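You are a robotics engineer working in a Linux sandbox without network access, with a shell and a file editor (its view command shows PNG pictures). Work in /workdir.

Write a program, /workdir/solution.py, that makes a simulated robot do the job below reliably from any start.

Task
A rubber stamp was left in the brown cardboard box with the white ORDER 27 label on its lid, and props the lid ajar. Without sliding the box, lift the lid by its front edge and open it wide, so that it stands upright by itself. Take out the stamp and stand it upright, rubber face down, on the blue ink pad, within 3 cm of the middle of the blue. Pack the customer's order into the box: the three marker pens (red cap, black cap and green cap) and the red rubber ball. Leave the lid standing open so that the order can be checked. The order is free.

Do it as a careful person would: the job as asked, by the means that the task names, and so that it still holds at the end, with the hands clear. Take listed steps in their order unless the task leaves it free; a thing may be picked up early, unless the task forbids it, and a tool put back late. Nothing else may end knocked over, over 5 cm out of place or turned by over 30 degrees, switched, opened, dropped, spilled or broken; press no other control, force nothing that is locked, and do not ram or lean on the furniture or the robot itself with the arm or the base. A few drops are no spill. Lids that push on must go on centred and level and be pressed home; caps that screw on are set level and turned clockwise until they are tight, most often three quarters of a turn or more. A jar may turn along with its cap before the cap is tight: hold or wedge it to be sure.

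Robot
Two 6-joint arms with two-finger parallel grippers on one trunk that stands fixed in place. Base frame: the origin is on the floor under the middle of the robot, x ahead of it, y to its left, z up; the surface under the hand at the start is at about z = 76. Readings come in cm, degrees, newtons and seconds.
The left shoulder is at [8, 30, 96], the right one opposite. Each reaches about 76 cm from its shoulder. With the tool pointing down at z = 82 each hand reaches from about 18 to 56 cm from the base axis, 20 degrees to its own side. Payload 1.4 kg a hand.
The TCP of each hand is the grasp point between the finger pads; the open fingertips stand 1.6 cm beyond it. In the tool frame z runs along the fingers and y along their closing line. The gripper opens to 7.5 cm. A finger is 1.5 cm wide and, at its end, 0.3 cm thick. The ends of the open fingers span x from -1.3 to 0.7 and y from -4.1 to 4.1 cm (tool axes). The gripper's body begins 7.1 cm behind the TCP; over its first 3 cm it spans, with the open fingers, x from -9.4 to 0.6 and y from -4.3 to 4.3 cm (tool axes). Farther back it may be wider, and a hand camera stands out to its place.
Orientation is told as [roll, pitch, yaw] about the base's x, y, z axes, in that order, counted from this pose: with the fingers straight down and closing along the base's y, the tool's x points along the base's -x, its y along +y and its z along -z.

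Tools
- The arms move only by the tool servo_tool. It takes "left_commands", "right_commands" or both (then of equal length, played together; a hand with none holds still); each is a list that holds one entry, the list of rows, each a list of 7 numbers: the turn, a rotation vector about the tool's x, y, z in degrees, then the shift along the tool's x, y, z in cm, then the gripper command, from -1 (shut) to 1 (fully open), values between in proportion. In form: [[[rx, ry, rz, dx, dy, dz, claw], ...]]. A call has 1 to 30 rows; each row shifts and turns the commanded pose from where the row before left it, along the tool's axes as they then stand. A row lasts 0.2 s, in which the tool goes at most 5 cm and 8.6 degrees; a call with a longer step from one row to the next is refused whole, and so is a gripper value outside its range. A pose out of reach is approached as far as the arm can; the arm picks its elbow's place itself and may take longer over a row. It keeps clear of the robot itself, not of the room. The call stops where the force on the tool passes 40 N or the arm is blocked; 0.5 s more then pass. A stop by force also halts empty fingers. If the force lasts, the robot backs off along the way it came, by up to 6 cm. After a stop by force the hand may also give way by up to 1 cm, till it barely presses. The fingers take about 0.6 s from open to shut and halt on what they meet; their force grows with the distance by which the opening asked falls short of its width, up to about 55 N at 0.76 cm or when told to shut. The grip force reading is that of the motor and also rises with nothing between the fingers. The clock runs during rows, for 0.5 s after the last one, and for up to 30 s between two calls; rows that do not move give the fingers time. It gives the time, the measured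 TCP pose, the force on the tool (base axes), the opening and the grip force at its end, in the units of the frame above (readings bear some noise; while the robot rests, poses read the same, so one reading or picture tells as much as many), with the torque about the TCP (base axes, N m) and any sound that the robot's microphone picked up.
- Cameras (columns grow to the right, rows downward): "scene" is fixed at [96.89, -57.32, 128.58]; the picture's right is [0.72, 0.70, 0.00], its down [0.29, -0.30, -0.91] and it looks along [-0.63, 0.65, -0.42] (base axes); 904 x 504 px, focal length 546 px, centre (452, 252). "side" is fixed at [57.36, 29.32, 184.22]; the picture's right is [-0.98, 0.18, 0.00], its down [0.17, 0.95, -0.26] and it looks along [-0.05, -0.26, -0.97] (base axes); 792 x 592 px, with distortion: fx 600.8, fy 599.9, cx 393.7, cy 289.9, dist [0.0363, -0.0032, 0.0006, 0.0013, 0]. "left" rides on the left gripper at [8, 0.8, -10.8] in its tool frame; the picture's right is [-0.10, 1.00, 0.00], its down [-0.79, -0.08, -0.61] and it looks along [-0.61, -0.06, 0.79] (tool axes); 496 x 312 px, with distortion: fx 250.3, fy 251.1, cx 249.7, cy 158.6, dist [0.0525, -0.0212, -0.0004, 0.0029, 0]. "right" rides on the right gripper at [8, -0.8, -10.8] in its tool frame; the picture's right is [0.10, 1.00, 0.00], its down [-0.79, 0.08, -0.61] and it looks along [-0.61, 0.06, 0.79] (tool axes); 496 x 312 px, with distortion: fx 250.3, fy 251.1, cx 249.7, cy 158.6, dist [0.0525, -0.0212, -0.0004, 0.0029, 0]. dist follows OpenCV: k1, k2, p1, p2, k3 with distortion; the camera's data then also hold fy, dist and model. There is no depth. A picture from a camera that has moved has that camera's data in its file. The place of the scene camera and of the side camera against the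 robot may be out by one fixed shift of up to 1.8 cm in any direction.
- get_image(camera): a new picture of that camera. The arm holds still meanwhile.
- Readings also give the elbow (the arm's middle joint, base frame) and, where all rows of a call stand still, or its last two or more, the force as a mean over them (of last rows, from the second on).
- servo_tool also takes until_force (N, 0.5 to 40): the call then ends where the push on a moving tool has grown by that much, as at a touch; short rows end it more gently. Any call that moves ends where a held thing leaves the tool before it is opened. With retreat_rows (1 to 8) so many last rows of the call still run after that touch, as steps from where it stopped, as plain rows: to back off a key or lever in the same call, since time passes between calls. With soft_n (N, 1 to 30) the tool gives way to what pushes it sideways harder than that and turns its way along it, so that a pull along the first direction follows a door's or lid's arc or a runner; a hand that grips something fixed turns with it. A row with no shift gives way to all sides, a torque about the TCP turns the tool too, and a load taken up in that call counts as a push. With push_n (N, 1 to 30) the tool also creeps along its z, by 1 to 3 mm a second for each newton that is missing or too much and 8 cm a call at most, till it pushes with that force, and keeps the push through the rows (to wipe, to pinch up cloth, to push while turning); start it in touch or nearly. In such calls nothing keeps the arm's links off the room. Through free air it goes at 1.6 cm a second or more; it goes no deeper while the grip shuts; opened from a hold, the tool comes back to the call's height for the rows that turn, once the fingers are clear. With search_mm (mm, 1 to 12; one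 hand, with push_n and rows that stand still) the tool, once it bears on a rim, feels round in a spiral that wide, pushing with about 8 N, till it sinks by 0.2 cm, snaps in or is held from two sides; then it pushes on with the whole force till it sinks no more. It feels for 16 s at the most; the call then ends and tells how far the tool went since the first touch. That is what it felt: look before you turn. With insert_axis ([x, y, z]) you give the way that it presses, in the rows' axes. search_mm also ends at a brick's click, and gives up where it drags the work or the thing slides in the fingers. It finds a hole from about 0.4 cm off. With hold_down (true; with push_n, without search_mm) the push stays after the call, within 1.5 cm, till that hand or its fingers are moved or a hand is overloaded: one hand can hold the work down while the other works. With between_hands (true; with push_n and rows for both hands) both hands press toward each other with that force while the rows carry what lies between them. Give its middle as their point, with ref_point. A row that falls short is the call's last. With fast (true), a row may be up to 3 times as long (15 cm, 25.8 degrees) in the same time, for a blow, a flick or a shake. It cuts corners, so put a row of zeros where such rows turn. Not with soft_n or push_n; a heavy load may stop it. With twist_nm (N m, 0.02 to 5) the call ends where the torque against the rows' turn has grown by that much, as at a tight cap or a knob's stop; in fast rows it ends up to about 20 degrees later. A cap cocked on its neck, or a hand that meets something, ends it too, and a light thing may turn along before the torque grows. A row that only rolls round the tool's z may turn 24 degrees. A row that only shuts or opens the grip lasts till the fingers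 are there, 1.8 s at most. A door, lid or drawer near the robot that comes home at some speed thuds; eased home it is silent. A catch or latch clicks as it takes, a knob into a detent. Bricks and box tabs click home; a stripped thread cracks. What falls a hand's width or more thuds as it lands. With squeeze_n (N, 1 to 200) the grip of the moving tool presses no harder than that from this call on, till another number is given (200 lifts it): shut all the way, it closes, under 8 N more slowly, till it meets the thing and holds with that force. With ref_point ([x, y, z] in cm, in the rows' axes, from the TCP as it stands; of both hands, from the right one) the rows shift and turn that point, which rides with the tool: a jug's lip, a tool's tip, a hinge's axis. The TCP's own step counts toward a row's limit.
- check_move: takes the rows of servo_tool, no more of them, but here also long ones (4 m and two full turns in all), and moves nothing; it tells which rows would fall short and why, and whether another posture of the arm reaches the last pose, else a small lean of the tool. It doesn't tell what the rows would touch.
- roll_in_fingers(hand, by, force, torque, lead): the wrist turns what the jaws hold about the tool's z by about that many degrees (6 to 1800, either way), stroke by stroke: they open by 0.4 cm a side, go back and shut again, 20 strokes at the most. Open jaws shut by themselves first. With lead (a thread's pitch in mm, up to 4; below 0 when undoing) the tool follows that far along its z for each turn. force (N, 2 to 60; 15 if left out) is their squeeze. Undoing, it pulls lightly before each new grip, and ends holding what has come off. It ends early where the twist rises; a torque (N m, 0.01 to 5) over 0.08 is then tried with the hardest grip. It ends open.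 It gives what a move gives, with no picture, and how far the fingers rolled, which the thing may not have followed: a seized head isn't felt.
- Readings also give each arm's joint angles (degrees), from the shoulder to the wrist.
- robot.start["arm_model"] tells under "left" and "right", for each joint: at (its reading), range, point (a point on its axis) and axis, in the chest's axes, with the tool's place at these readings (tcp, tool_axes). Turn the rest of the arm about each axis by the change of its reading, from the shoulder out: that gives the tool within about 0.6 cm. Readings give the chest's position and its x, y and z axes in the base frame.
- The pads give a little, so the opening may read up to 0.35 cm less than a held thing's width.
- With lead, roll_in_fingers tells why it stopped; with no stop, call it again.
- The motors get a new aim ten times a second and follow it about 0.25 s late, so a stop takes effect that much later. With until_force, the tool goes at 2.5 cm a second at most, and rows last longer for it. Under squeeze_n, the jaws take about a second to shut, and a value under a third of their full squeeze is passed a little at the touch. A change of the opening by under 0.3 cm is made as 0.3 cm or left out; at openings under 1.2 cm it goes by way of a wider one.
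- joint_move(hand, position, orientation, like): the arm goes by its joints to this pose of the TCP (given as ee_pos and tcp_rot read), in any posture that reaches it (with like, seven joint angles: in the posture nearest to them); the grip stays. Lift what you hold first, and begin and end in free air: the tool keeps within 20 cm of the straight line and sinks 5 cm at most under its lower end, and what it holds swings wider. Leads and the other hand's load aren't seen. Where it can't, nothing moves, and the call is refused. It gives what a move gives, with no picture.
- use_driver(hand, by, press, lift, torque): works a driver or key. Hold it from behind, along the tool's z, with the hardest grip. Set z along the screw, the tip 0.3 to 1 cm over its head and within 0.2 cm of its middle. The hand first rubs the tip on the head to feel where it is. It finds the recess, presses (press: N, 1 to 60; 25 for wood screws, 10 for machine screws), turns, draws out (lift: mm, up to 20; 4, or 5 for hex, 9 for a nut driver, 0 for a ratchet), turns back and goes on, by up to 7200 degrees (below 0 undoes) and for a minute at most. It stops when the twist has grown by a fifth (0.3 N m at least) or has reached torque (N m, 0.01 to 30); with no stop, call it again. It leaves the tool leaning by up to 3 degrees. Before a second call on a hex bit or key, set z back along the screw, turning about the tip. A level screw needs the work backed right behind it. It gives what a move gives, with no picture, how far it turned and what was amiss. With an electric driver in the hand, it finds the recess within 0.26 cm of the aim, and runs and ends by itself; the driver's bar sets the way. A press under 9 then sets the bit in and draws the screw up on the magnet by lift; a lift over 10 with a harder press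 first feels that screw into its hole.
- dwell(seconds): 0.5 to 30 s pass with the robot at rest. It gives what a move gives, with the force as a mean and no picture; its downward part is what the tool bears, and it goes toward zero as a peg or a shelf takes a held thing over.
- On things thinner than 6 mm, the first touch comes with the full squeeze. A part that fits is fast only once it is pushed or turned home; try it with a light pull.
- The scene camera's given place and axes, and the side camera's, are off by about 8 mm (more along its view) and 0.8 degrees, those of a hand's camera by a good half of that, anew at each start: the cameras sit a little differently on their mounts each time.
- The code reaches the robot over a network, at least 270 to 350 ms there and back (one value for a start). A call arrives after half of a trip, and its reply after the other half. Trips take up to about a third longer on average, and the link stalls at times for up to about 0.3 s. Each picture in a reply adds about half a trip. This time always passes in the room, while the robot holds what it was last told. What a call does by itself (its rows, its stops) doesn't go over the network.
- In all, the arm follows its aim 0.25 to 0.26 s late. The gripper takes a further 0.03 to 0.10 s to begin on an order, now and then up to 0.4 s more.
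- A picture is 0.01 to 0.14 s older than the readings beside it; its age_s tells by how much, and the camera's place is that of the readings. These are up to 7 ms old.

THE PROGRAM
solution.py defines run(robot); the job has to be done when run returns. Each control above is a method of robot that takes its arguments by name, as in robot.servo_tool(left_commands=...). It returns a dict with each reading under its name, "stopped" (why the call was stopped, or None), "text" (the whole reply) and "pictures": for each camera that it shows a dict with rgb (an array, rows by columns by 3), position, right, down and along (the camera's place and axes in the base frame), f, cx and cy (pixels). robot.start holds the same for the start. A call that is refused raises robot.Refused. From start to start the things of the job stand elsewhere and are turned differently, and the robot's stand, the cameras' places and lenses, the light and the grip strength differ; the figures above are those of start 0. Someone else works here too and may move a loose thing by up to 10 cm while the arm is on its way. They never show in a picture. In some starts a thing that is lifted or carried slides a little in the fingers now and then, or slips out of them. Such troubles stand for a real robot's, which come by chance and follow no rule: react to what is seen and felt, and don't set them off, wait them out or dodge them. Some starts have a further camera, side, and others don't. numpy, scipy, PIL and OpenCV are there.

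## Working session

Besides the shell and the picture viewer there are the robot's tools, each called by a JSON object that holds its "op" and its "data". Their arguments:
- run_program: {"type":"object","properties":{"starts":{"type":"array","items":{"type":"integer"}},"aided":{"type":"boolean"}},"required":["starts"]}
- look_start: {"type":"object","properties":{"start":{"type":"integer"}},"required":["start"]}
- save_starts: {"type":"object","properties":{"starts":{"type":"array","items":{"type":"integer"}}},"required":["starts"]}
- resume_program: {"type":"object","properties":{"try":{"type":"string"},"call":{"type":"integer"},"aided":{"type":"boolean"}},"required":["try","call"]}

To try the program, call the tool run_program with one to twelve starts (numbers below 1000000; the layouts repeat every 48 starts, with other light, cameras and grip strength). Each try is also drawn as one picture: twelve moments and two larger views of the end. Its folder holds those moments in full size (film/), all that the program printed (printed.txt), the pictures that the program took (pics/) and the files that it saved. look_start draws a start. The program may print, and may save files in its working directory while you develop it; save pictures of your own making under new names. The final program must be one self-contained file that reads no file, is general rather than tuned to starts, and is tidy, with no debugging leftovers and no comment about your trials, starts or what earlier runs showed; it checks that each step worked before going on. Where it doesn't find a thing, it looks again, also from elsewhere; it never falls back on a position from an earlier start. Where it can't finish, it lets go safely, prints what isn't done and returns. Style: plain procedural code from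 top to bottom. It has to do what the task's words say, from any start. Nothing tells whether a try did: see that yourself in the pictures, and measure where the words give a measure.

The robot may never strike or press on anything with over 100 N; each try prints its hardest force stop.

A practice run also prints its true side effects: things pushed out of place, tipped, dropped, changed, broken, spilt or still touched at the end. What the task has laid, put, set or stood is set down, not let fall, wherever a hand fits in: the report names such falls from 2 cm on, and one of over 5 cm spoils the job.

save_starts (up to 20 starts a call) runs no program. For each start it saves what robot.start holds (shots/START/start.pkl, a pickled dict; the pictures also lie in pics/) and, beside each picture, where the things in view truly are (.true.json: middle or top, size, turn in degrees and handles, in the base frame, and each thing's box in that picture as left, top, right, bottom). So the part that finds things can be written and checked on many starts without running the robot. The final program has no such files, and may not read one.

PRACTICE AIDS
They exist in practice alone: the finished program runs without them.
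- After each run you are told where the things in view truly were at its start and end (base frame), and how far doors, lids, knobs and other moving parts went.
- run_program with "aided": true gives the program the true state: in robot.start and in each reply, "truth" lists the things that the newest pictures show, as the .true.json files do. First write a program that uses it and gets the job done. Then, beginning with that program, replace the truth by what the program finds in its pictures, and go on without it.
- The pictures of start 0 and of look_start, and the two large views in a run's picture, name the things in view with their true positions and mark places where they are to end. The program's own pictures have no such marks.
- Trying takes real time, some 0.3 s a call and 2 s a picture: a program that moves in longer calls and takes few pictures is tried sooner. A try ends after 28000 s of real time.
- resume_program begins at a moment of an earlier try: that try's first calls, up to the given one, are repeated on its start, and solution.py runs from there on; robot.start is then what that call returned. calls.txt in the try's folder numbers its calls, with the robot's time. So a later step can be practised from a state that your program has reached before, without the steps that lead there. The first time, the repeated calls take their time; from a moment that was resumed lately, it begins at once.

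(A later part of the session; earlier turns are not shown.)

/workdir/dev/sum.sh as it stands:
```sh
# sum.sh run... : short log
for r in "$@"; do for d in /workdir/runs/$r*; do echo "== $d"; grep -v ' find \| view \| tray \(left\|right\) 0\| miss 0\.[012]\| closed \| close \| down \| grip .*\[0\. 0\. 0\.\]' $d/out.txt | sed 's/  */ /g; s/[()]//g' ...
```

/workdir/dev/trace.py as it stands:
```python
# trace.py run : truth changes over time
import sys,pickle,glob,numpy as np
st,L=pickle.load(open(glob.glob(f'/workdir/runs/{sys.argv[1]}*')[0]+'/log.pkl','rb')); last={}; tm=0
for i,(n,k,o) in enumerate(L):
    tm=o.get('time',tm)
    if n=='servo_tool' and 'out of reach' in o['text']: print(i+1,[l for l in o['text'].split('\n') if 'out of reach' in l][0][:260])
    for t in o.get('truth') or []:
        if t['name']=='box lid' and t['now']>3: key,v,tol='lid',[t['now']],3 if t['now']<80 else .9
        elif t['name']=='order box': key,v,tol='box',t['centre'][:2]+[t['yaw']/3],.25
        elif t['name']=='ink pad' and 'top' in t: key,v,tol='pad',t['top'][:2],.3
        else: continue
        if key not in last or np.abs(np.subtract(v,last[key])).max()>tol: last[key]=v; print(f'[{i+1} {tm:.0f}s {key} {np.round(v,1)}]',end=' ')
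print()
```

{"op": "run_program", "data": {"starts": [1,9,12,15,18,20,27,30], "aided": true}}

```text
start 1: the program ran to its end; ended at 595 s after 247 calls; force stops 0; side effects: none; picture: runs/015_start1/film.png
truly, at the start (base frame, cm): box lid middle [60.3, -15.0, 82.3], turned to 7.7 degrees (shut 0.0, open 98.0); ink pad top [49.5, 24.5, 77.4], turned -18.0 degrees; marker pen middle [42.0, 7.0, 76.9], turned 0.0 degrees; marker pen middle [52.0, 9.0, 76.9], turned -115.0 degrees; marker pen middle [46.0, -35.0, 76.9], turned 0.0 degrees; rubber ball middle [38.2, 25.0, 78.2], turned -98.0 degrees; ink pad middle [50.6, 28.0, 76.8], turned -18.0 degrees; order box middle [59.9, -15.0, 78.9], turned 0.0 degrees; lid right back tab middle [63.1, 35.7, 76.1], turned to 0.0 degrees (shut 88.0, open 0.0); lid right back tab middle [63.4, 35.2, 76.3], turned to 0.0 degrees (shut 88.0, open 0.0); lid right flap middle [62.8, 20.9, 76.1], turned to 0.0 degrees (shut 73.0, open 0.0); lid right flap middle [63.3, 20.4, 76.3], turned to 0.0 degrees (shut 73.0, open 0.0); lid right corner tab middle [62.7, 7.3, 76.1], turned to 0.0 degrees (shut 85.0, open 0.0); tray right flap middle [64.0, 51.0, 76.3], turned to -0.0 degrees (shut 90.0, open 0.0); tray right flap middle [63.8, 51.5, 76.1], turned to 0.0 degrees (shut 90.0, open 0.0); lid right corner tab middle [63.3, 6.8, 76.3], turned to 0.0 degrees (shut 85.0, open 0.0)
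truly, at the end (base frame, cm): box lid middle [77.8, -15.0, 87.6], turned to 96.3 degrees (shut 0.0, open 98.0); rubber stamp middle [49.8, 25.4, 81.3], turned 4.0 degrees; ink pad top [49.5, 24.5, 77.4], turned -18.0 degrees; marker pen middle [57.4, -19.7, 77.1], turned 1.0 degrees; order box tray top [60.2, -15.0, 76.2], turned 0.0 degrees; marker pen middle [58.1, -15.9, 77.1], turned 179.0 degrees; marker pen middle [60.3, -12.7, 77.2], turned 1.0 degrees; rubber ball middle [56.6, -8.9, 78.4], turned -131.0 degrees; ink pad middle [50.6, 28.0, 76.8], turned -18.0 degrees; order box middle [60.1, -15.0, 78.9], turned 0.0 degrees; lid right back tab middle [63.1, 35.7, 76.1], turned to 0.0 degrees (shut 88.0, open 0.0); lid right back tab middle [63.4, 35.2, 76.3], turned to 0.0 degrees (shut 88.0, open 0.0); lid right flap middle [62.8, 20.9, 76.1], turned to 0.0 degrees (shut 73.0, open 0.0); lid right flap middle [63.3, 20.4, 76.3], turned to 0.0 degrees (shut 73.0, open 0.0); box lid middle [46.9, -69.4, 93.6], turned to -0.0 degrees (shut 0.0, open 98.0); box lid middle [47.1, -70.3, 100.1], turned to -0.0 degrees (shut 0.0, open 98.0)
truly, parts that move: box lid turns from 0 (shut) to 98 (open) degrees: 7.7 at the start, 7.7 to 97.1 on the way, 96.3 at the end; lid right back tab turns from 88 (shut) to 0 (open) degrees: 0 at the start, 0 to 0 on the way, 0 at the end; lid right back tab turns from 88 (shut) to 0 (open) degrees: 0 at the start, 0 to 0 on the way, 0 at the end; lid right flap turns from 73 (shut) to 0 (open) degrees: 0 at the start, 0 to 0 on the way, 0 at the end; lid right flap turns from 73 (shut) to 0 (open) degrees: 0 at the start, 0 to 0 on the way, 0 at the end; lid right corner tab turns from 85 (shut) to 0 (open) degrees: 0 at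 the start, 0 to 0 on the way, 0 at the end; tray right flap turns from 90 (shut) to 0 (open) degrees: -0 at the start, -0 to -0 on the way, -0 at the end; tray right flap turns from 90 (shut) to 0 (open) degrees: 0 at the start, 0 to 0 on the way, 0 at the end
Setback: the fingers have missed the green pen
The lid stands open, the stamp is on the pad and the order is packed.

start 9: the program ran to its end; ended at 566 s after 221 calls; force stops 0; side effects: none; picture: runs/015_start9/film.png
truly, at the start (base frame, cm): box lid middle [60.3, -10.0, 82.3], turned to 7.7 degrees (shut 0.0, open 98.0); ink pad top [51.5, 33.9, 77.4], turned 54.0 degrees; marker pen middle [42.0, 12.0, 76.9], turned 0.0 degrees; marker pen middle [52.0, 14.0, 76.9], turned -115.0 degrees; marker pen middle [46.0, -30.0, 76.9], turned 0.0 degrees; rubber ball middle [35.6, 25.2, 78.2], turned 10.0 degrees; ink pad middle [48.6, 36.0, 76.8], turned 54.0 degrees; lid right flap middle [62.8, 25.9, 76.1], turned to 0.0 degrees (shut 73.0, open 0.0); lid right flap middle [63.3, 25.4, 76.3], turned to 0.0 degrees (shut 73.0, open 0.0); lid right back tab middle [63.4, 40.2, 76.3], turned to 0.0 degrees (shut 88.0, open 0.0); lid right back tab middle [63.1, 40.7, 76.1], turned to 0.0 degrees (shut 88.0, open 0.0); order box middle [59.9, -10.0, 78.9], turned 0.0 degrees; lid right corner tab middle [62.7, 12.3, 76.1], turned to 0.0 degrees (shut 85.0, open 0.0); lid right corner tab middle [63.3, 11.8, 76.3], turned to 0.0 degrees (shut 85.0, open 0.0); box lid middle [46.9, -64.4, 93.6], turned to -0.0 degrees (shut 0.0, open 98.0); box lid middle [47.0, -65.3, 87.2], turned to -0.0 degrees (shut 0.0, open 98.0)
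truly, at the end (base frame, cm): box lid middle [78.2, -10.0, 87.4], turned to 97.7 degrees (shut 0.0, open 98.0); rubber stamp middle [51.6, 34.1, 81.3], turned 47.0 degrees; ink pad top [51.5, 33.9, 77.4], turned 54.0 degrees; marker pen middle [57.0, -14.5, 77.1], turned 1.0 degrees; order box tray top [60.3, -10.0, 76.2], turned 0.0 degrees; marker pen middle [57.9, -11.0, 77.1], turned -179.0 degrees; marker pen middle [57.8, -7.6, 77.1], turned -1.0 degrees; rubber ball middle [57.1, -3.5, 78.4], turned -78.0 degrees; ink pad middle [48.6, 36.0, 76.8], turned 54.0 degrees; box lid middle [46.9, -64.4, 93.6], turned to -0.0 degrees (shut 0.0, open 98.0); box lid middle [47.1, -65.3, 100.1], turned to -0.0 degrees (shut 0.0, open 98.0); box lid middle [47.0, -65.3, 87.2], turned to -0.0 degrees (shut 0.0, open 98.0); box lid middle [46.6, -63.4, 112.9], turned to -0.0 degrees (shut 0.0, open 98.0); box lid middle [46.8, -65.8, 106.5], turned to -0.0 degrees (shut 0.0, open 98.0); takeaway box middle [46.5, -65.8, 104.6], turned 177.0 degrees; lid right flap middle [62.8, 25.9, 76.1], turned to 0.0 degrees (shut 73.0, open 0.0)
truly, parts that move: box lid turns from 0 (shut) to 98 (open) degrees: 7.7 at the start, 7.7 to 7.7 on the way, 7.7 at the end; lid right flap turns from 73 (shut) to 0 (open) degrees: 0 at the start, 0 to 0 on the way, 0 at the end; lid right flap turns from 73 (shut) to 0 (open) degrees: 0 at the start, 0 to 0 on the way, 0 at the end; lid right back tab turns from 88 (shut) to 0 (open) degrees: 0 at the start, 0 to 0 on the way, 0 at the end; lid right back tab turns from 88 (shut) to 0 (open) degrees: 0 at the start, 0 to 0 on the way, 0 at the end; lid right corner tab turns from 85 (shut) to 0 (open) degrees: 0 at the start, 0 to 0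 on the way, 0 at the end; lid right corner tab turns from 85 (shut) to 0 (open) degrees: 0 at the start, 0 to 0 on the way, 0 at the end; box lid turns from 0 (shut) to 98 (open) degrees: -0 at the start, -0 to -0 on the way, -0 at the end
The lid stands open, the stamp is on the pad and the order is packed.

start 12: the program ran to its end; ended at 681 s after 248 calls; force stops 0; side effects: none; picture: runs/015_start12/film.png
truly, at the start (base frame, cm): box lid middle [55.3, -10.0, 82.3], turned to 7.7 degrees (shut 0.0, open 98.0); ink pad top [38.3, 39.9, 77.4], turned 133.0 degrees; marker pen middle [37.0, 12.0, 76.9], turned 0.0 degrees; marker pen middle [47.0, 14.0, 76.9], turned -115.0 degrees; marker pen middle [41.0, -30.0, 76.9], turned 0.0 degrees; rubber ball middle [36.4, 22.7, 78.2], turned -23.0 degrees; ink pad middle [35.7, 37.4, 76.8], turned 133.0 degrees; lid right flap middle [57.8, 25.9, 76.1], turned to 0.0 degrees (shut 73.0, open 0.0); lid right flap middle [58.3, 25.4, 76.3], turned to 0.0 degrees (shut 73.0, open 0.0); lid right back tab middle [58.4, 40.2, 76.3], turned to 0.0 degrees (shut 88.0, open 0.0); lid right back tab middle [58.1, 40.7, 76.1], turned to 0.0 degrees (shut 88.0, open 0.0); order box middle [54.9, -10.0, 78.9], turned 0.0 degrees; lid right corner tab middle [57.7, 12.3, 76.1], turned to 0.0 degrees (shut 85.0, open 0.0); lid right corner tab middle [58.3, 11.8, 76.3], turned to 0.0 degrees (shut 85.0, open 0.0); tray right flap middle [59.0, 56.0, 76.3], turned to -0.0 degrees (shut 90.0, open 0.0); tray right flap middle [58.8, 56.5, 76.1], turned to 0.0 degrees (shut 90.0, open 0.0)
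truly, at the end (base frame, cm): box lid middle [72.7, -10.0, 87.7], turned to 95.3 degrees (shut 0.0, open 98.0); rubber stamp middle [38.3, 39.8, 81.3], turned -46.0 degrees; ink pad top [38.3, 39.9, 77.4], turned 133.0 degrees; marker pen middle [52.8, -11.4, 77.1], turned -1.0 degrees; order box tray top [55.3, -10.0, 76.2], turned 0.0 degrees; marker pen middle [57.8, -14.2, 77.1], turned 180.0 degrees; marker pen middle [58.0, -7.9, 77.1], turned 2.0 degrees; rubber ball middle [51.4, -3.4, 78.4], turned -122.0 degrees; ink pad middle [35.7, 37.4, 76.8], turned 133.0 degrees; box lid middle [41.9, -64.4, 93.6], turned to -0.0 degrees (shut 0.0, open 98.0); box lid middle [42.1, -65.3, 100.1], turned to -0.0 degrees (shut 0.0, open 98.0); lid right flap middle [57.8, 25.9, 76.1], turned to 0.0 degrees (shut 73.0, open 0.0); lid right flap middle [58.3, 25.4, 76.3], turned to 0.0 degrees (shut 73.0, open 0.0); box lid middle [42.0, -65.3, 87.2], turned to -0.0 degrees (shut 0.0, open 98.0); lid right back tab middle [58.1, 40.7, 76.1], turned to 0.0 degrees (shut 88.0, open 0.0); lid right back tab middle [58.4, 40.2, 76.3], turned to 0.0 degrees (shut 88.0, open 0.0)
truly, parts that move: box lid turns from 0 (shut) to 98 (open) degrees: 7.7 at the start, 7.7 to 96.7 on the way, 95.3 at the end; lid right flap turns from 73 (shut) to 0 (open) degrees: 0 at the start, 0 to 0 on the way, 0 at the end; lid right flap turns from 73 (shut) to 0 (open) degrees: 0 at the start, 0 to 0 on the way, 0 at the end; lid right back tab turns from 88 (shut) to 0 (open) degrees: 0 at the start, 0 to 0 on the way, 0 at the end; lid right back tab turns from 88 (shut) to 0 (open) degrees: 0 at the start, 0 to 0 on the way, 0 at the end; lid right corner tab turns from 85 (shut)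 to 0 (open) degrees: 0 at the start, 0 to 0 on the way, 0 at the end; lid right corner tab turns from 85 (shut) to 0 (open) degrees: 0 at the start, 0 to 0 on the way, 0 at the end; tray right flap turns from 90 (shut) to 0 (open) degrees: -0 at the start, -0 to -0 on the way, -0 at the end
Setback: the black pen cannot be got between the fingers
The lid stands open, the stamp is on the pad and the order is packed.

start 15: the program ran to its end; ended at 565 s after 229 calls; force stops 0; side effects: none; picture: runs/015_start15/film.png
truly, at the start (base frame, cm): box lid middle [60.3, -10.0, 82.3], turned to 7.7 degrees (shut 0.0, open 98.0); ink pad top [38.0, 34.5, 77.4], turned -68.0 degrees; marker pen middle [42.0, 12.0, 76.9], turned 0.0 degrees; marker pen middle [52.0, 14.0, 76.9], turned -115.0 degrees; marker pen middle [46.0, -30.0, 76.9], turned 0.0 degrees; rubber ball middle [42.0, 23.2, 78.2], turned 73.0 degrees; ink pad middle [41.4, 35.9, 76.8], turned -68.0 degrees; lid right flap middle [62.8, 25.9, 76.1], turned to 0.0 degrees (shut 73.0, open 0.0); lid right flap middle [63.3, 25.4, 76.3], turned to 0.0 degrees (shut 73.0, open 0.0); lid right back tab middle [63.4, 40.2, 76.3], turned to 0.0 degrees (shut 88.0, open 0.0); lid right back tab middle [63.1, 40.7, 76.1], turned to 0.0 degrees (shut 88.0, open 0.0); order box middle [59.9, -10.0, 78.9], turned 0.0 degrees; lid right corner tab middle [62.7, 12.3, 76.1], turned to 0.0 degrees (shut 85.0, open 0.0); lid right corner tab middle [63.3, 11.8, 76.3], turned to 0.0 degrees (shut 85.0, open 0.0); box lid middle [46.9, -64.4, 93.6], turned to -0.0 degrees (shut 0.0, open 98.0); box lid middle [47.0, -65.3, 87.2], turned to -0.0 degrees (shut 0.0, open 98.0)
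truly, at the end (base frame, cm): box lid middle [77.4, -10.0, 87.8], turned to 94.2 degrees (shut 0.0, open 98.0); rubber stamp middle [37.8, 34.6, 81.3], turned -64.0 degrees; ink pad top [38.0, 34.5, 77.4], turned -68.0 degrees; marker pen middle [58.0, -11.1, 77.1], turned -1.0 degrees; order box tray top [60.2, -10.0, 76.2], turned 0.0 degrees; marker pen middle [59.0, -14.9, 77.1], turned 180.0 degrees; marker pen middle [60.0, -7.9, 77.1], turned 1.0 degrees; rubber ball middle [57.4, -3.8, 78.4], turned 55.0 degrees; ink pad middle [41.4, 35.9, 76.8], turned -68.0 degrees; box lid middle [46.9, -64.4, 93.6], turned to -0.0 degrees (shut 0.0, open 98.0); box lid middle [47.1, -65.3, 100.1], turned to -0.0 degrees (shut 0.0, open 98.0); lid right flap middle [62.8, 25.9, 76.1], turned to 0.0 degrees (shut 73.0, open 0.0); box lid middle [47.0, -65.3, 87.2], turned to -0.0 degrees (shut 0.0, open 98.0); box lid middle [46.6, -63.4, 112.9], turned to -0.0 degrees (shut 0.0, open 98.0); box lid middle [46.8, -65.8, 106.5], turned to -0.0 degrees (shut 0.0, open 98.0); lid right flap middle [63.3, 25.4, 76.3], turned to 0.0 degrees (shut 73.0, open 0.0)
truly, parts that move: box lid turns from 0 (shut) to 98 (open) degrees: 7.7 at the start, 7.7 to 7.7 on the way, 7.7 at the end; lid right flap turns from 73 (shut) to 0 (open) degrees: 0 at the start, 0 to 0 on the way, 0 at the end; lid right flap turns from 73 (shut) to 0 (open) degrees: 0 at the start, 0 to 0 on the way, 0 at the end; lid right back tab turns from 88 (shut) to 0 (open) degrees: 0 at the start, 0 to 0 on the way, 0 at the end; lid right back tab turns from 88 (shut) to 0 (open) degrees: 0 at the start, 0 to 0 on the way, 0 at the end; lid right corner tab turns from 85 (shut) to 0 (open) degrees: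 0 at the start, 0 to 0 on the way, 0 at the end; lid right corner tab turns from 85 (shut) to 0 (open) degrees: 0 at the start, 0 to 0 on the way, 0 at the end; box lid turns from 0 (shut) to 98 (open) degrees: -0 at the start, -0 to -0 on the way, -0 at the end
The lid stands open, the stamp is on the pad and the order is packed.

start 18: the program ran to its end; ended at 749 s after 290 calls; force stops 0; side effects: none; picture: runs/015_start18/film.png
truly, at the start (base frame, cm): box lid middle [65.3, -10.0, 82.3], turned to 7.7 degrees (shut 0.0, open 98.0); ink pad top [55.6, 38.9, 77.4], turned 124.0 degrees; marker pen middle [47.0, 12.0, 76.9], turned 0.0 degrees; marker pen middle [57.0, 14.0, 76.9], turned -115.0 degrees; marker pen middle [51.0, -30.0, 76.9], turned 0.0 degrees; rubber ball middle [44.0, 18.0, 78.2], turned 47.0 degrees; ink pad middle [52.6, 36.9, 76.8], turned 124.0 degrees; lid right flap middle [67.8, 25.9, 76.1], turned to 0.0 degrees (shut 73.0, open 0.0); lid right flap middle [68.3, 25.4, 76.3], turned to 0.0 degrees (shut 73.0, open 0.0); lid right back tab middle [68.1, 40.7, 76.1], turned to 0.0 degrees (shut 88.0, open 0.0); order box middle [64.9, -10.0, 78.9], turned 0.0 degrees; lid right back tab middle [68.4, 40.2, 76.3], turned to 0.0 degrees (shut 88.0, open 0.0); lid right corner tab middle [67.7, 12.3, 76.1], turned to 0.0 degrees (shut 85.0, open 0.0); lid right corner tab middle [68.3, 11.8, 76.3], turned to 0.0 degrees (shut 85.0, open 0.0); box lid middle [51.9, -64.4, 93.6], turned to -0.0 degrees (shut 0.0, open 98.0); takeaway box middle [51.6, -64.4, 91.8], turned 177.0 degrees
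truly, at the end (base frame, cm): box lid middle [80.7, -9.5, 88.6], turned to 84.0 degrees (shut 0.0, open 98.0); rubber stamp middle [55.5, 39.1, 81.3], turned -59.0 degrees; ink pad top [55.6, 38.9, 77.4], turned 124.0 degrees; marker pen middle [62.9, -14.6, 77.1], turned 4.0 degrees; order box tray top [65.7, -9.8, 76.2], turned 1.0 degrees; marker pen middle [64.0, -10.7, 77.1], turned -178.0 degrees; marker pen middle [62.7, -7.8, 77.1], turned 0.0 degrees; rubber ball middle [63.9, -3.5, 78.4], turned 14.0 degrees; ink pad middle [52.6, 36.9, 76.8], turned 124.0 degrees; box lid middle [51.9, -64.4, 93.6], turned to -0.0 degrees (shut 0.0, open 98.0); box lid middle [52.1, -65.3, 100.1], turned to -0.0 degrees (shut 0.0, open 98.0); takeaway box middle [51.6, -64.4, 91.8], turned 177.0 degrees; takeaway box middle [51.7, -65.3, 98.2], turned 176.0 degrees; takeaway box middle [51.3, -63.4, 111.1], turned 176.0 degrees; box lid middle [51.6, -63.4, 112.9], turned to -0.0 degrees (shut 0.0, open 98.0); box lid middle [52.0, -65.3, 87.2], turned to -0.0 degrees (shut 0.0, open 98.0)
truly, parts that move: box lid turns from 0 (shut) to 98 (open) degrees: 7.7 at the start, 7.7 to 7.7 on the way, 7.7 at the end; lid right flap turns from 73 (shut) to 0 (open) degrees: 0 at the start, 0 to 0 on the way, 0 at the end; lid right flap turns from 73 (shut) to 0 (open) degrees: 0 at the start, 0 to 0 on the way, 0 at the end; lid right back tab turns from 88 (shut) to 0 (open) degrees: 0 at the start, 0 to 0 on the way, 0 at the end; lid right back tab turns from 88 (shut) to 0 (open) degrees: 0 at the start, 0 to 0 on the way, 0 at the end; lid right corner tab turns from 85 (shut) to 0 (open) degrees: 0 at the start, 0 to 0 on the way, 0 at the end; lid right corner tab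 turns from 85 (shut) to 0 (open) degrees: 0 at the start, 0 to 0 on the way, 0 at the end; box lid turns from 0 (shut) to 98 (open) degrees: -0 at the start, -0 to -0 on the way, -0 at the end
Setback: the finger has missed the edge of the lid
The lid stands open, the stamp is on the pad and the order is packed.

start 20: the program ran to its end; ended at 528 s after 219 calls; force stops 0; side effects: none; picture: runs/015_start20/film.png
truly, at the start (base frame, cm): box lid middle [65.3, -5.0, 82.3], turned to 7.7 degrees (shut 0.0, open 98.0); ink pad top [55.3, 36.8, 77.4], turned 85.0 degrees; marker pen middle [47.0, 17.0, 76.9], turned 0.0 degrees; marker pen middle [57.0, 19.0, 76.9], turned -115.0 degrees; marker pen middle [51.0, -25.0, 76.9], turned 0.0 degrees; rubber ball middle [42.1, 25.9, 78.2], turned -61.0 degrees; ink pad middle [51.7, 37.1, 76.8], turned 85.0 degrees; lid right flap middle [67.8, 30.9, 76.1], turned to 0.0 degrees (shut 73.0, open 0.0); lid right flap middle [68.3, 30.4, 76.3], turned to 0.0 degrees (shut 73.0, open 0.0); box lid middle [51.9, -59.4, 93.6], turned to -0.0 degrees (shut 0.0, open 98.0); takeaway box middle [51.6, -59.4, 91.8], turned 177.0 degrees; box lid middle [52.0, -60.3, 87.2], turned to -0.0 degrees (shut 0.0, open 98.0); box lid middle [52.2, -59.6, 80.8], turned to -0.0 degrees (shut 0.0, open 98.0); lid right corner tab middle [67.7, 17.3, 76.1], turned to 0.0 degrees (shut 85.0, open 0.0); lid right corner tab middle [68.3, 16.8, 76.3], turned to 0.0 degrees (shut 85.0, open 0.0); takeaway box middle [51.7, -60.3, 98.2], turned 176.0 degrees
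truly, at the end (base frame, cm): box lid middle [82.8, -4.9, 87.7], turned to 95.2 degrees (shut 0.0, open 98.0); rubber stamp middle [55.3, 36.8, 81.3], turned -99.0 degrees; ink pad top [55.3, 36.8, 77.4], turned 85.0 degrees; marker pen middle [62.2, -9.9, 77.1], turned 1.0 degrees; order box tray top [65.4, -5.3, 76.2], turned 1.0 degrees; marker pen middle [62.9, -2.9, 77.1], turned 178.0 degrees; marker pen middle [62.8, -6.2, 77.1], turned 0.0 degrees; rubber ball middle [64.2, 1.3, 78.4], turned -98.0 degrees; ink pad middle [51.7, 37.1, 76.8], turned 85.0 degrees; box lid middle [51.9, -59.4, 93.6], turned to -0.0 degrees (shut 0.0, open 98.0); box lid middle [52.1, -60.3, 100.1], turned to -0.0 degrees (shut 0.0, open 98.0); takeaway box middle [51.6, -59.4, 91.8], turned 177.0 degrees; takeaway box middle [51.7, -60.3, 98.2], turned 176.0 degrees; box lid middle [52.0, -60.3, 87.2], turned to -0.0 degrees (shut 0.0, open 98.0); takeaway box middle [51.3, -58.4, 111.1], turned 176.0 degrees; box lid middle [51.8, -60.8, 106.5], turned to -0.0 degrees (shut 0.0, open 98.0)
truly, parts that move: box lid turns from 0 (shut) to 98 (open) degrees: 7.7 at the start, 7.7 to 7.7 on the way, 7.7 at the end; lid right flap turns from 73 (shut) to 0 (open) degrees: 0 at the start, 0 to 0 on the way, 0 at the end; lid right flap turns from 73 (shut) to 0 (open) degrees: 0 at the start, 0 to 0 on the way, 0 at the end; box lid turns from 0 (shut) to 98 (open) degrees: -0 at the start, -0 to -0 on the way, -0 at the end; box lid turns from 0 (shut) to 98 (open) degrees: -0 at the start, -0 to -0 on the way, -0 at the end; box lid turns from 0 (shut) to 98 (open) degrees: -0 at the start, -0 to -0 on the way, -0 at the end; lid right corner tab turns from 85 (shut) to 0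 (open) degrees: 0 at the start, 0 to 0 on the way, 0 at the end; lid right corner tab turns from 85 (shut) to 0 (open) degrees: 0 at the start, 0 to 0 on the way, 0 at the end
The lid stands open, the stamp is on the pad and the order is packed.

start 27: the program ran to its end; ended at 550 s after 214 calls; force stops 0; side effects: none; picture: runs/015_start27/film.png
truly, at the start (base frame, cm): box lid middle [60.3, -5.0, 82.3], turned to 7.7 degrees (shut 0.0, open 98.0); ink pad top [44.4, 43.9, 77.4], turned -160.0 degrees; marker pen middle [42.0, 17.0, 76.9], turned 0.0 degrees; marker pen middle [52.0, 19.0, 76.9], turned -115.0 degrees; marker pen middle [46.0, -25.0, 76.9], turned 0.0 degrees; rubber ball middle [35.5, 27.3, 78.2], turned -4.0 degrees; ink pad middle [45.7, 40.5, 76.8], turned -160.0 degrees; lid right flap middle [62.8, 30.9, 76.1], turned to 0.0 degrees (shut 73.0, open 0.0); lid right flap middle [63.3, 30.4, 76.3], turned to 0.0 degrees (shut 73.0, open 0.0); lid right corner tab middle [62.7, 17.3, 76.1], turned to 0.0 degrees (shut 85.0, open 0.0); lid right corner tab middle [63.3, 16.8, 76.3], turned to 0.0 degrees (shut 85.0, open 0.0); box lid middle [46.9, -59.4, 93.6], turned to -0.0 degrees (shut 0.0, open 98.0); lid right back tab middle [63.4, 45.2, 76.3], turned to 0.0 degrees (shut 88.0, open 0.0); lid right back tab middle [63.1, 45.7, 76.1], turned to 0.0 degrees (shut 88.0, open 0.0); box lid middle [47.0, -60.3, 87.2], turned to -0.0 degrees (shut 0.0, open 98.0); box lid middle [47.2, -59.6, 80.8], turned to -0.0 degrees (shut 0.0, open 98.0)
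truly, at the end (base frame, cm): box lid middle [77.7, -5.0, 87.7], turned to 95.5 degrees (shut 0.0, open 98.0); rubber stamp middle [44.2, 44.4, 81.3], turned 18.0 degrees; ink pad top [44.4, 43.9, 77.4], turned -160.0 degrees; marker pen middle [59.2, -6.2, 77.1], turned 0.0 degrees; order box tray top [60.2, -5.0, 76.2], turned 0.0 degrees; marker pen middle [58.8, -9.9, 77.1], turned -179.0 degrees; marker pen middle [59.0, -3.0, 77.1], turned 4.0 degrees; rubber ball middle [56.1, 1.8, 78.4], turned -103.0 degrees; ink pad middle [45.7, 40.5, 76.8], turned -160.0 degrees; box lid middle [46.9, -59.4, 93.6], turned to -0.0 degrees (shut 0.0, open 98.0); box lid middle [47.1, -60.3, 100.1], turned to -0.0 degrees (shut 0.0, open 98.0); box lid middle [47.0, -60.3, 87.2], turned to -0.0 degrees (shut 0.0, open 98.0); box lid middle [46.8, -60.8, 106.5], turned to -0.0 degrees (shut 0.0, open 98.0); box lid middle [46.6, -58.4, 112.9], turned to -0.0 degrees (shut 0.0, open 98.0); box lid middle [47.2, -59.6, 80.8], turned to -0.0 degrees (shut 0.0, open 98.0); takeaway box middle [46.4, -57.7, 117.5], turned 177.0 degrees
truly, parts that move: box lid turns from 0 (shut) to 98 (open) degrees: 7.7 at the start, 7.7 to 7.7 on the way, 7.7 at the end; lid right flap turns from 73 (shut) to 0 (open) degrees: 0 at the start, 0 to 0 on the way, 0 at the end; lid right flap turns from 73 (shut) to 0 (open) degrees: 0 at the start, 0 to 0 on the way, 0 at the end; lid right corner tab turns from 85 (shut) to 0 (open) degrees: 0 at the start, 0 to 0 on the way, 0 at the end; lid right corner tab turns from 85 (shut) to 0 (open) degrees: 0 at the start, 0 to 0 on the way, 0 at the end; box lid turns from 0 (shut) to 98 (open) degrees: -0 at the start, -0 to -0 on the way,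 -0 at the end; lid right back tab turns from 88 (shut) to 0 (open) degrees: 0 at the start, 0 to 0 on the way, 0 at the end; lid right back tab turns from 88 (shut) to 0 (open) degrees: 0 at the start, 0 to 0 on the way, 0 at the end
The lid stands open, the stamp is on the pad and the order is packed.

start 30: the program ran to its end; ended at 541 s after 217 calls; force stops 0; side effects: none; picture: runs/015_start30/film.png
truly, at the start (base frame, cm): box lid middle [60.3, -10.0, 82.3], turned to 7.7 degrees (shut 0.0, open 98.0); ink pad top [51.3, 38.4, 77.4], turned -11.0 degrees; marker pen middle [42.0, 12.0, 76.9], turned 0.0 degrees; marker pen middle [52.0, 14.0, 76.9], turned -115.0 degrees; marker pen middle [46.0, -30.0, 76.9], turned 0.0 degrees; rubber ball middle [35.3, 23.2, 78.2], turned -99.0 degrees; ink pad middle [52.0, 42.0, 76.8], turned -11.0 degrees; lid right flap middle [62.8, 25.9, 76.1], turned to 0.0 degrees (shut 73.0, open 0.0); lid right flap middle [63.3, 25.4, 76.3], turned to 0.0 degrees (shut 73.0, open 0.0); lid right back tab middle [63.4, 40.2, 76.3], turned to 0.0 degrees (shut 88.0, open 0.0); lid right back tab middle [63.1, 40.7, 76.1], turned to 0.0 degrees (shut 88.0, open 0.0); order box middle [59.9, -10.0, 78.9], turned 0.0 degrees; lid right corner tab middle [62.7, 12.3, 76.1], turned to 0.0 degrees (shut 85.0, open 0.0); lid right corner tab middle [63.3, 11.8, 76.3], turned to 0.0 degrees (shut 85.0, open 0.0); box lid middle [46.9, -64.4, 93.6], turned to -0.0 degrees (shut 0.0, open 98.0); box lid middle [47.0, -65.3, 87.2], turned to -0.0 degrees (shut 0.0, open 98.0)
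truly, at the end (base frame, cm): box lid middle [78.2, -10.0, 87.5], turned to 97.5 degrees (shut 0.0, open 98.0); rubber stamp middle [51.2, 38.6, 81.3], turned -9.0 degrees; ink pad top [51.3, 38.4, 77.4], turned -11.0 degrees; marker pen middle [57.1, -14.9, 77.1], turned 1.0 degrees; order box tray top [60.3, -10.0, 76.2], turned 0.0 degrees; marker pen middle [58.2, -11.1, 77.1], turned 174.0 degrees; marker pen middle [60.0, -8.2, 77.1], turned -3.0 degrees; rubber ball middle [56.1, -3.6, 78.4], turned -112.0 degrees; ink pad middle [52.0, 42.0, 76.8], turned -11.0 degrees; box lid middle [46.9, -64.4, 93.6], turned to -0.0 degrees (shut 0.0, open 98.0); box lid middle [47.1, -65.3, 100.1], turned to -0.0 degrees (shut 0.0, open 98.0); takeaway box middle [46.7, -65.3, 98.2], turned 176.0 degrees; takeaway box middle [46.3, -63.4, 111.1], turned 176.0 degrees; box lid middle [47.0, -65.3, 87.2], turned to -0.0 degrees (shut 0.0, open 98.0); box lid middle [46.6, -63.4, 112.9], turned to -0.0 degrees (shut 0.0, open 98.0); box lid middle [46.8, -65.8, 106.5], turned to -0.0 degrees (shut 0.0, open 98.0)
truly, parts that move: box lid turns from 0 (shut) to 98 (open) degrees: 7.7 at the start, 7.7 to 7.7 on the way, 7.7 at the end; lid right flap turns from 73 (shut) to 0 (open) degrees: 0 at the start, 0 to 0 on the way, 0 at the end; lid right flap turns from 73 (shut) to 0 (open) degrees: 0 at the start, 0 to 0 on the way, 0 at the end; lid right back tab turns from 88 (shut) to 0 (open) degrees: 0 at the start, 0 to 0 on the way, 0 at the end; lid right back tab turns from 88 (shut) to 0 (open) degrees: 0 at the start, 0 to 0 on the way, 0 at the end; lid right corner tab turns from 85 (shut) to 0 (open) degrees: 0 at the start, 0 to 0 on the way, 0 at the end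; lid right corner tab turns from 85 (shut) to 0 (open) degrees: 0 at the start, 0 to 0 on the way, 0 at the end; box lid turns from 0 (shut) to 98 (open) degrees: -0 at the start, -0 to -0 on the way, -0 at the end
The lid stands open, the stamp is on the pad and the order is packed.
```

```bash
cd /workdir; for r in runs/015*; do echo $r $(grep -m1 ' hook ' $r/out.txt | sed 's/[()]//g' | cut -d' ' -f4-8) $(grep PROBE $r/out.txt | sed 's/  */ /g' | cut -d' ' -f4- | awk '{printf "| %s %s z%s -> %s ", $1,$2,$4,$5$6}') $(grep 'risen' $r/out.txt| cut -d' ' -f3-); done; python dev/trace.py 015_start18;  python dev/trace.py 015_start20; sh dev/sum.sh 015_start18 | grep -v ' tray s\| still \| grip \|\] left \[\|\] right \[\|PROBE'
```

```text
runs/015_start1 right 0 0 76 90 | 0.9 [-23.22 z2.87] -> [0.0. | 1.1 [-23.01 z2.74] -> [0.0. | 1.3 [-22.82 z2.67] -> [0.10. | 1.5 [-22.66 z2.64] -> [0.20. risen 20.0
runs/015_start12 right 0 0 76 90 | 0.9 [-23.3 z2.8 -> ][0. | 1.1 [-23.08 z2.78] -> [0.0. | 1.3 [-22.83 z2.78] -> [0.0. | 1.5 [-22.74 z2.73] -> [0.10. | 1.7 [-22.52 z2.64] -> [0.30. risen 20.5
runs/015_start15 right 0 0 76 90 | 0.9 [-23.23 z2.82] -> [0.0. | 1.1 [-23.09 z2.74] -> [0.10. | 1.3 [-22.91 z2.71] -> [0.30. risen 20.0
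runs/015_start18 right -7.5 0 76 90 | 0.9 [-23.35 z2.77] -> [0.0. | 1.1 [-23.15 z2.79] -> [0.0. | 1.3 [-22.89 z2.7 -> ][0. | 1.5 [-22.75 z2.72] -> [0.10. | 1.7 [-22.57 z2.49] -> [0.20.1 | 0.9 [-23.31 z2.7 -> ][0. | 1.1 [-23.06 z2.61] -> [0.0. | 1.3 [-22.88 z2.63] -> [0.0. | 1.5 [-22.66 z2.56] -> [0.20.1 risen 10.0 risen 18.0
runs/015_start20 right -7.5 0 72 -90 | 0.9 [-23.39 z2.59] -> [0.0. | 1.1 [-23.01 z2.67] -> [0.0. | 1.3 [-22.93 z2.52] -> [0.10. | 1.5 [-22.85 z2.22] -> [0.10. | 1.7 [-22.74 z2.15] -> [0.20.1 risen 19.5
runs/015_start27 right 0 0 76 -90 | 0.9 [-23.31 z2.48] -> [0.0. | 1.1 [-23.07 z2.62] -> [0.0. | 1.3 [-22.95 z2.53] -> [0.10. | 1.5 [-22.78 z2.49] -> [0.20. risen 20.0
runs/015_start30 right 0 0 76 90 | 0.9 [-23.17 z3.45] -> [0.10. | 1.1 [-23.06 z3.04] -> [0.10. | 1.3 [-22.93 z3.04] -> [0.10. | 1.5 [-22.72 z3.04] -> [0.40. risen 20.5
runs/015_start9 right 0 0 76 90 | 0.9 [-23.2 z2.82] -> [0.0. | 1.1 [-23.07 z2.76] -> [0.0. | 1.3 [-22.99 z2.72] -> [0.10. | 1.5 [-22.77 z2.75] -> [0.30. risen 20.0
[1 0s lid [7.7]] [1 0s pad [55.6 38.9]] [1 0s box [ 64.9 -10.    0. ]] [50 116s box [ 65.5 -10.    0.3]] [76 171s box [65.7 -9.9  0.7]] [77 175s lid [18.4]] [79 182s lid [65.2]] [79 182s box [65.6 -9.8  0.3]] [81 188s lid [92.2]] [83 194s lid [84.1]] 
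[1 0s lid [7.7]] [1 0s pad [55.3 36.8]] [3 6s box [64.9 -5.   0. ]] [50 110s lid [19.1]] [52 117s lid [66.]] [53 119s lid [69.2]] [53 119s box [65.  -5.1  0.3]] [54 123s lid [97.3]] [56 129s lid [95.3]] [56 129s box [65.3 -5.3  0.3]] 
== /workdir/runs/015_start18
[35 77s] hook right -7.5 0 76 90 -7.5 20 94 90 95.0
[51 116s] risen 10.0
[52 119s] TROUBLE <lambda> the finger has missed the edge of the lid
[60 136s] tray right 12 [-17.04 -1.16 8.61] [0.92 0.71 0.53 0.64]
[62 144s] hook right -7.5 0 76 90 -7.5 20 94 90 92.0
[78 175s] risen 18.0
[81 188s] tip [-20.45 -7.43 6.33]
[88 202s] lid 85.5
[97 234s] plan stamp left pad 10.83 6.0 tilt 66.25
[104 264s] plan stamp right bench 12.08 6.0 tilt 43.26
[115 305s] place stamp bench 6.09 [ 63.16 -27.64 12.89 6.1 ] tilt 43.08
[132 356s] plan stamp left pad 1.32 6.0 tilt 14.09
[141 377s] place stamp pad 0.7 [120.34 -20.5 49.21 7.55] tilt 14.17
[156 414s] plan ball right tray 7.16 7.0 tilt 47.0
[170 446s] place ball tray 3.94 [-51.18 -12.85 6.66 2.35] tilt 49.2
[187 491s] plan red pen right tray 4.45 4.4 tilt 35.93
[201 522s] place red pen tray 1.58 [ 0.24 -13.61 -4.62 1. ] tilt 36.25
[217 566s] plan black pen right tray 8.66 4.4 tilt 45.17
[226 588s] plan black pen right tray 13.16 4.4 tilt 45.17
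[229 605s] plan black pen right tray 7.75 4.4 tilt 38.96
[238 625s] place black pen tray 4.17 [-179.52 -12.9 -0.65 1. ] tilt 38.9
[253 665s] plan green pen right tray 8.83 4.4 tilt 37.7
[261 681s] place green pen tray 4.58 [ -0.84 -14.15 2.47 1. ] tilt 38.11
[286 738s] lid 85.0
[290 749s] undone []
cpu 123
```

```bash
cd /workdir; ls; wc -l src/*.py; cat src/g_lid.py
```

```text
dev
pics
runs
shots
solution.py
src
start0
  163 src/a_geom.py
  239 src/b_move.py
   92 src/c_cam.py
  137 src/d_box.py
  201 src/e_calib.py
  250 src/f_things.py
  186 src/g_lid.py
  158 src/h_plan.py
  180 src/i_look.py
  197 src/j_carry.py
  114 src/z_run.py
 1917 total
# ---------------------------------------------------------------- what is in the way

def tray_blocks():
    B, up = S['box'], TRAY_WALL / 2
    return [block(B, [TRAY_FRONT, 0, up], [0.15, TRAY_HALF, up])] + [
        block(B, [TRAY_FRONT / 2, k * TRAY_HALF, up], [-TRAY_FRONT / 2, 0.15, up]) for k in (-1, 1)]


def box_blocks():
    return tray_blocks() + [block(S['box'] @ hinge(S['lid']), [-12.2, 0, 3.2], [12.2, LID_SKIRT - 0.3, 3.0])]


def thing_blocks(name, T):
    """Packed things count as a little thinner, since a finger may brush them."""
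    if name == 'stamp':
        return [block(T, [0, 0, 0], [0, 0, 0], 1.55), block(T, [0, 0, -2.5], [0, 0, 1.5], 1.0), block(T, [0, 0, -5.3], [3.1, 1.6, 0.9])]
    if name == 'pad':
        return [block(T, [0, 0, -0.6], [5.5, 3.6, 0.75])]
    brush = 0.5 * in_tray(T[:3, 3])
    return [block(T, [0, 0, 0], [0, 0, 0], 2.25 - brush) if name == 'ball' else block(T, [0, 0, 0], [5.9, 0, 0], 0.95 - brush)]


def scene_blocks(*without):
    """The box, the loose things, and walls round the part of the bench that is known to be free."""
    B = S['box']
    if B is None:
        return []
    y = np.r_[apply(inv(B), S['free'] + [T[:3, 3] for T in S['things'].values()])[:, 1], -21, 21]
    blocks = [block(B, [0, y.min() - 34, 30], [33, 20, 30]), block(B, [0, y.max() + 38, 30], [22, 20, 30]), block(B, [30, 0, 6], [20, 60, 6])]
    return blocks + box_blocks() + [b for name, T in S['things'].items() if name not in without for b in thing_blocks(name, T)]


def load_of(hand):
    """What the hand holds, as balls in the tool frame."""
    if S[hand]['holds'] is None:
        return None
    balls = SHAPES[S[hand]['holds']]['balls']
    return np.c_[apply(inv(S[hand]['grip']), balls[:, :3]), balls[:, 3]]


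# ---------------------------------------------------------------- opening the lid
# The open gripper lies on its side. Its lower finger lifts the front edge, then presses the inside of the lid
# back to the stop, from where the fold springs back to about upright.

LIFTED, LID_UPRIGHT, LID_INSIDE = 68.0, 85.0, np.array([-20.3, 0.0, 6.4])


def finger_pose(B, heading, tilt, roll, point, depth):
    """Tool pose with the inner face of the lower finger at a point of the box frame, depth cm from its tip."""
    R = B[:3, :3] @ tool_axes(heading, tilt, roll)
    return pose(R, apply(B, point) - R @ [0.0, -np.sign(R[2, 1]) * OPEN / 2, 1.6 - depth])


def hook_pose(B, hook, angle, depth, drop=0.0):
    along, *axes = hook
    return finger_pose(B, *axes, apply(hinge(angle), LID_EDGE + [0, along, 0]) - drop * UP, depth)


def push_pose(B, hook, angle):
    along, *axes = hook
    return finger_pose(B, *axes, apply(hinge(angle), LID_INSIDE + [0, along, 0]), 0.0)


def hook_depth(angle):
    return np.interp(angle, [14, 25, 68], [0.65, 1.4, 2.2])


def lift_path(B, hook, first, last, step):
    angles = np.linspace(first, last, int(np.ceil((last - first) / step)) + 1)
    return np.array([hook_pose(B, hook, a, hook_depth(a)) for a in angles])


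def plan_hook(angle):
    """The hand, the way of hooking and the way of pushing that open the lid widest with room to spare."""
    B, plans, loose = S['box'], [], [b for name, T in S['things'].items() for b in thing_blocks(name, T)]
    for hand, along, roll in itertools.product(SIDE, (-7.5, -4, 0, 4, 7.5), (-90, 90)):
        hooks, pushes = [], []
        for heading, tilt in itertools.product((-20, -10, 0, 10, 20), (68, 72, 76)):
            hook = along, heading, tilt, roll
            path = np.concatenate([[hook_pose(B, hook, angle, -5, -0.5)], lift_path(B, hook, min(angle, LIFTED), LIFTED, 15)])
            room, clear = slack(hand, path).min(), clearance(hand, path[:2], OPEN, loose).min()
            if room > 2 and clear > 0.3:
                hooks.append((min(room, 10) / 4 + 2 * min(clear, 1.5) - abs(heading) / 8 - abs(tilt - 76) / 5, hook))
        for heading, tilt in itertools.product((-20, -10, 0, 10, 20), (76, 82, 88, 94)) if hooks else ():
            push, angles = (along, heading, tilt, roll), np.arange(84, LID_WIDE + 0.1)
            reached = angles[slack(hand, np.array([push_pose(B, push, a) for a in angles])) > -3]
            if len(reached):
                pushes.append((reached.max() - abs(heading) / 30 - abs(tilt - 80) / 30, push, reached.max()))
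        if pushes:
            plans.append((max(hooks)[0] + max(pushes)[0] - abs(along) / 6, hand, max(hooks)[1]) + max(pushes)[1:])
    if not plans:
        raise Trouble('the front edge of the lid is out of reach')
    return max(plans)[1:]


def lid_angle(cams, low=0, high=100):
    """The lid's angle that the pictures support best."""
    angles = np.arange(low, high, 0.5)
    T, evidence = np.array([S['box'] @ hinge(a) for a in angles]), 0
    for cam in cams:
        screens = tray_blocks() + [b for hand in SIDE if hand != cam['hand'] for b in arm_blocks(hand)]
        _, share, marked, colour = judge(cam, SHAPES['lid'], T, 0.4, screens)
        evidence = evidence + share * (marked - 0.5) + 0.3 * colour
    return angles[np.convolve(evidence, [1, 2, 1], 'same').argmax()]


def box_from_close(hand, angle):
    """The box as this hand's camera finds it from where the hand is now."""
    cam = look(hand)
    fit = fit_box(cam, S['box'], box_wire(angle, 0.4), 0.7, 1.2)
    dbg('close', fit and (fit['count'], round(fit['share'], 2), untwist(inv(cam['T']) @ fit['T'])))
    if fit is None or fit['share'] < 0.62 or fit['count'] < 50:
        raise Trouble('the box is not where it was')
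    return cam['T'] @ inv(fit['T']) @ S['box']


def hook_and_lift(hand, hook, angle):
    """Get the lower finger under the front edge and raise it; returns the box frame as seen from close."""
    B = S['box']
    travel(hand, hook_pose(B, hook, angle, -5, -0.5))
    for depth in (-1.4, hook_depth(angle)):
        if angle < 20:
            B = box_from_close(hand, angle)
        goal = hook_pose(B, hook, angle, depth, 0.6 if angle < 20 else 1.2)
        rebase(hand)
        must(glide(hand, goal, 0.5))
        settle(hand, goal, 0.18, 3)
    if angle < 14 and S['reply'].get('truth'):  # dbg
        x0 = [t for t in S['reply']['truth'] if t['name'] == 'box lid' and t['now'] > 3][0]['pivot']  # dbg
        for d in (0.9, 1.1, 1.3, 1.5, 1.7):  # dbg
            goal = hook_pose(B, hook, angle, d, 0.6); glide(hand, goal, 0.2); tr = S['reply']['truth']  # dbg
            x1 = [t for t in tr if t['name'] == 'box lid' and t['now'] > 3][0]['pivot']  # dbg
            tip = apply(inv(B) @ where(hand), [0, -np.sign(goal[2, 1]) * OPEN / 2, 1.6])  # dbg
            dbg('PROBE', d, tip, np.subtract(x1, x0))  # dbg
            if np.linalg.norm(np.subtract(x1, x0)) > 0.15: B = shifted(B, np.subtract(x1, x0)); break  # dbg
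    if angle < 14:
        must(follow(hand, lift_path(B, hook, angle - 1.5, 20, 1.0)))
        risen = lid_angle([look(hand)], 3, 26)
        dbg('risen', risen)
        if risen < 15:
            glide(hand, hook_pose(B, hook, 20, -5))
            raise Trouble('the finger has missed the edge of the lid')
        angle = 22
    must(follow(hand, lift_path(B, hook, angle - 2, LIFTED, 2.0)))
    return B


def swing_lid():
    hand, hook, push, widest = plan_hook(S['lid'])
    dbg('hook', hand, hook, push, widest)
    set_fingers(hand, OPEN)
    if S['lid'] < LIFTED:
        B = hook_and_lift(hand, hook, S['lid'])
    else:
        B = S['box']
        travel(hand, shifted(push_pose(B, push, S['lid']), -11 * B[:3, 0]))
    begin = max(S['lid'], LIFTED)
    must(glide(hand, push_pose(B, push, begin), 0.8))
    must(follow(hand, [push_pose(B, push, a) for a in np.linspace(begin, widest, int(widest - begin) // 2 + 2)]))
    dbg('tip', apply(inv(B @ hinge(widest)) @ where(hand), [0, 3.75 * np.sign(push[3]), 1.6]))
    wait(2)
    must(glide(hand, push_pose(B, push, 82), 0.6))
    must(glide(hand, shifted(aimed(hand), -12 * B[:3, 0])))
    S['lid'] = 85.0
    return hand


def check_lid(hand):
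    """Measure the lid's angle with the fixed cameras and a hand camera."""
    B = S['box']
    points = np.vstack([apply(B @ hinge(a), SHAPES['lid']['outline'][::4, :3]) for a in (S['lid'], 45)])
    S['lid'] = lid_angle([view(hand, apply(B, [-7, 0, 16]), points, (34, 48))] + [look(name) for name in S['fixed']])
    dbg('lid', S['lid'])


def open_lid():
    for _ in range(4):
        if not attempt(lambda: check_lid(swing_lid())):
            recover()
            relocate_box()
        if S['lid'] >= LID_UPRIGHT:
            return
    if S['lid'] < 72:
        raise Trouble('the lid does not stay open')
```

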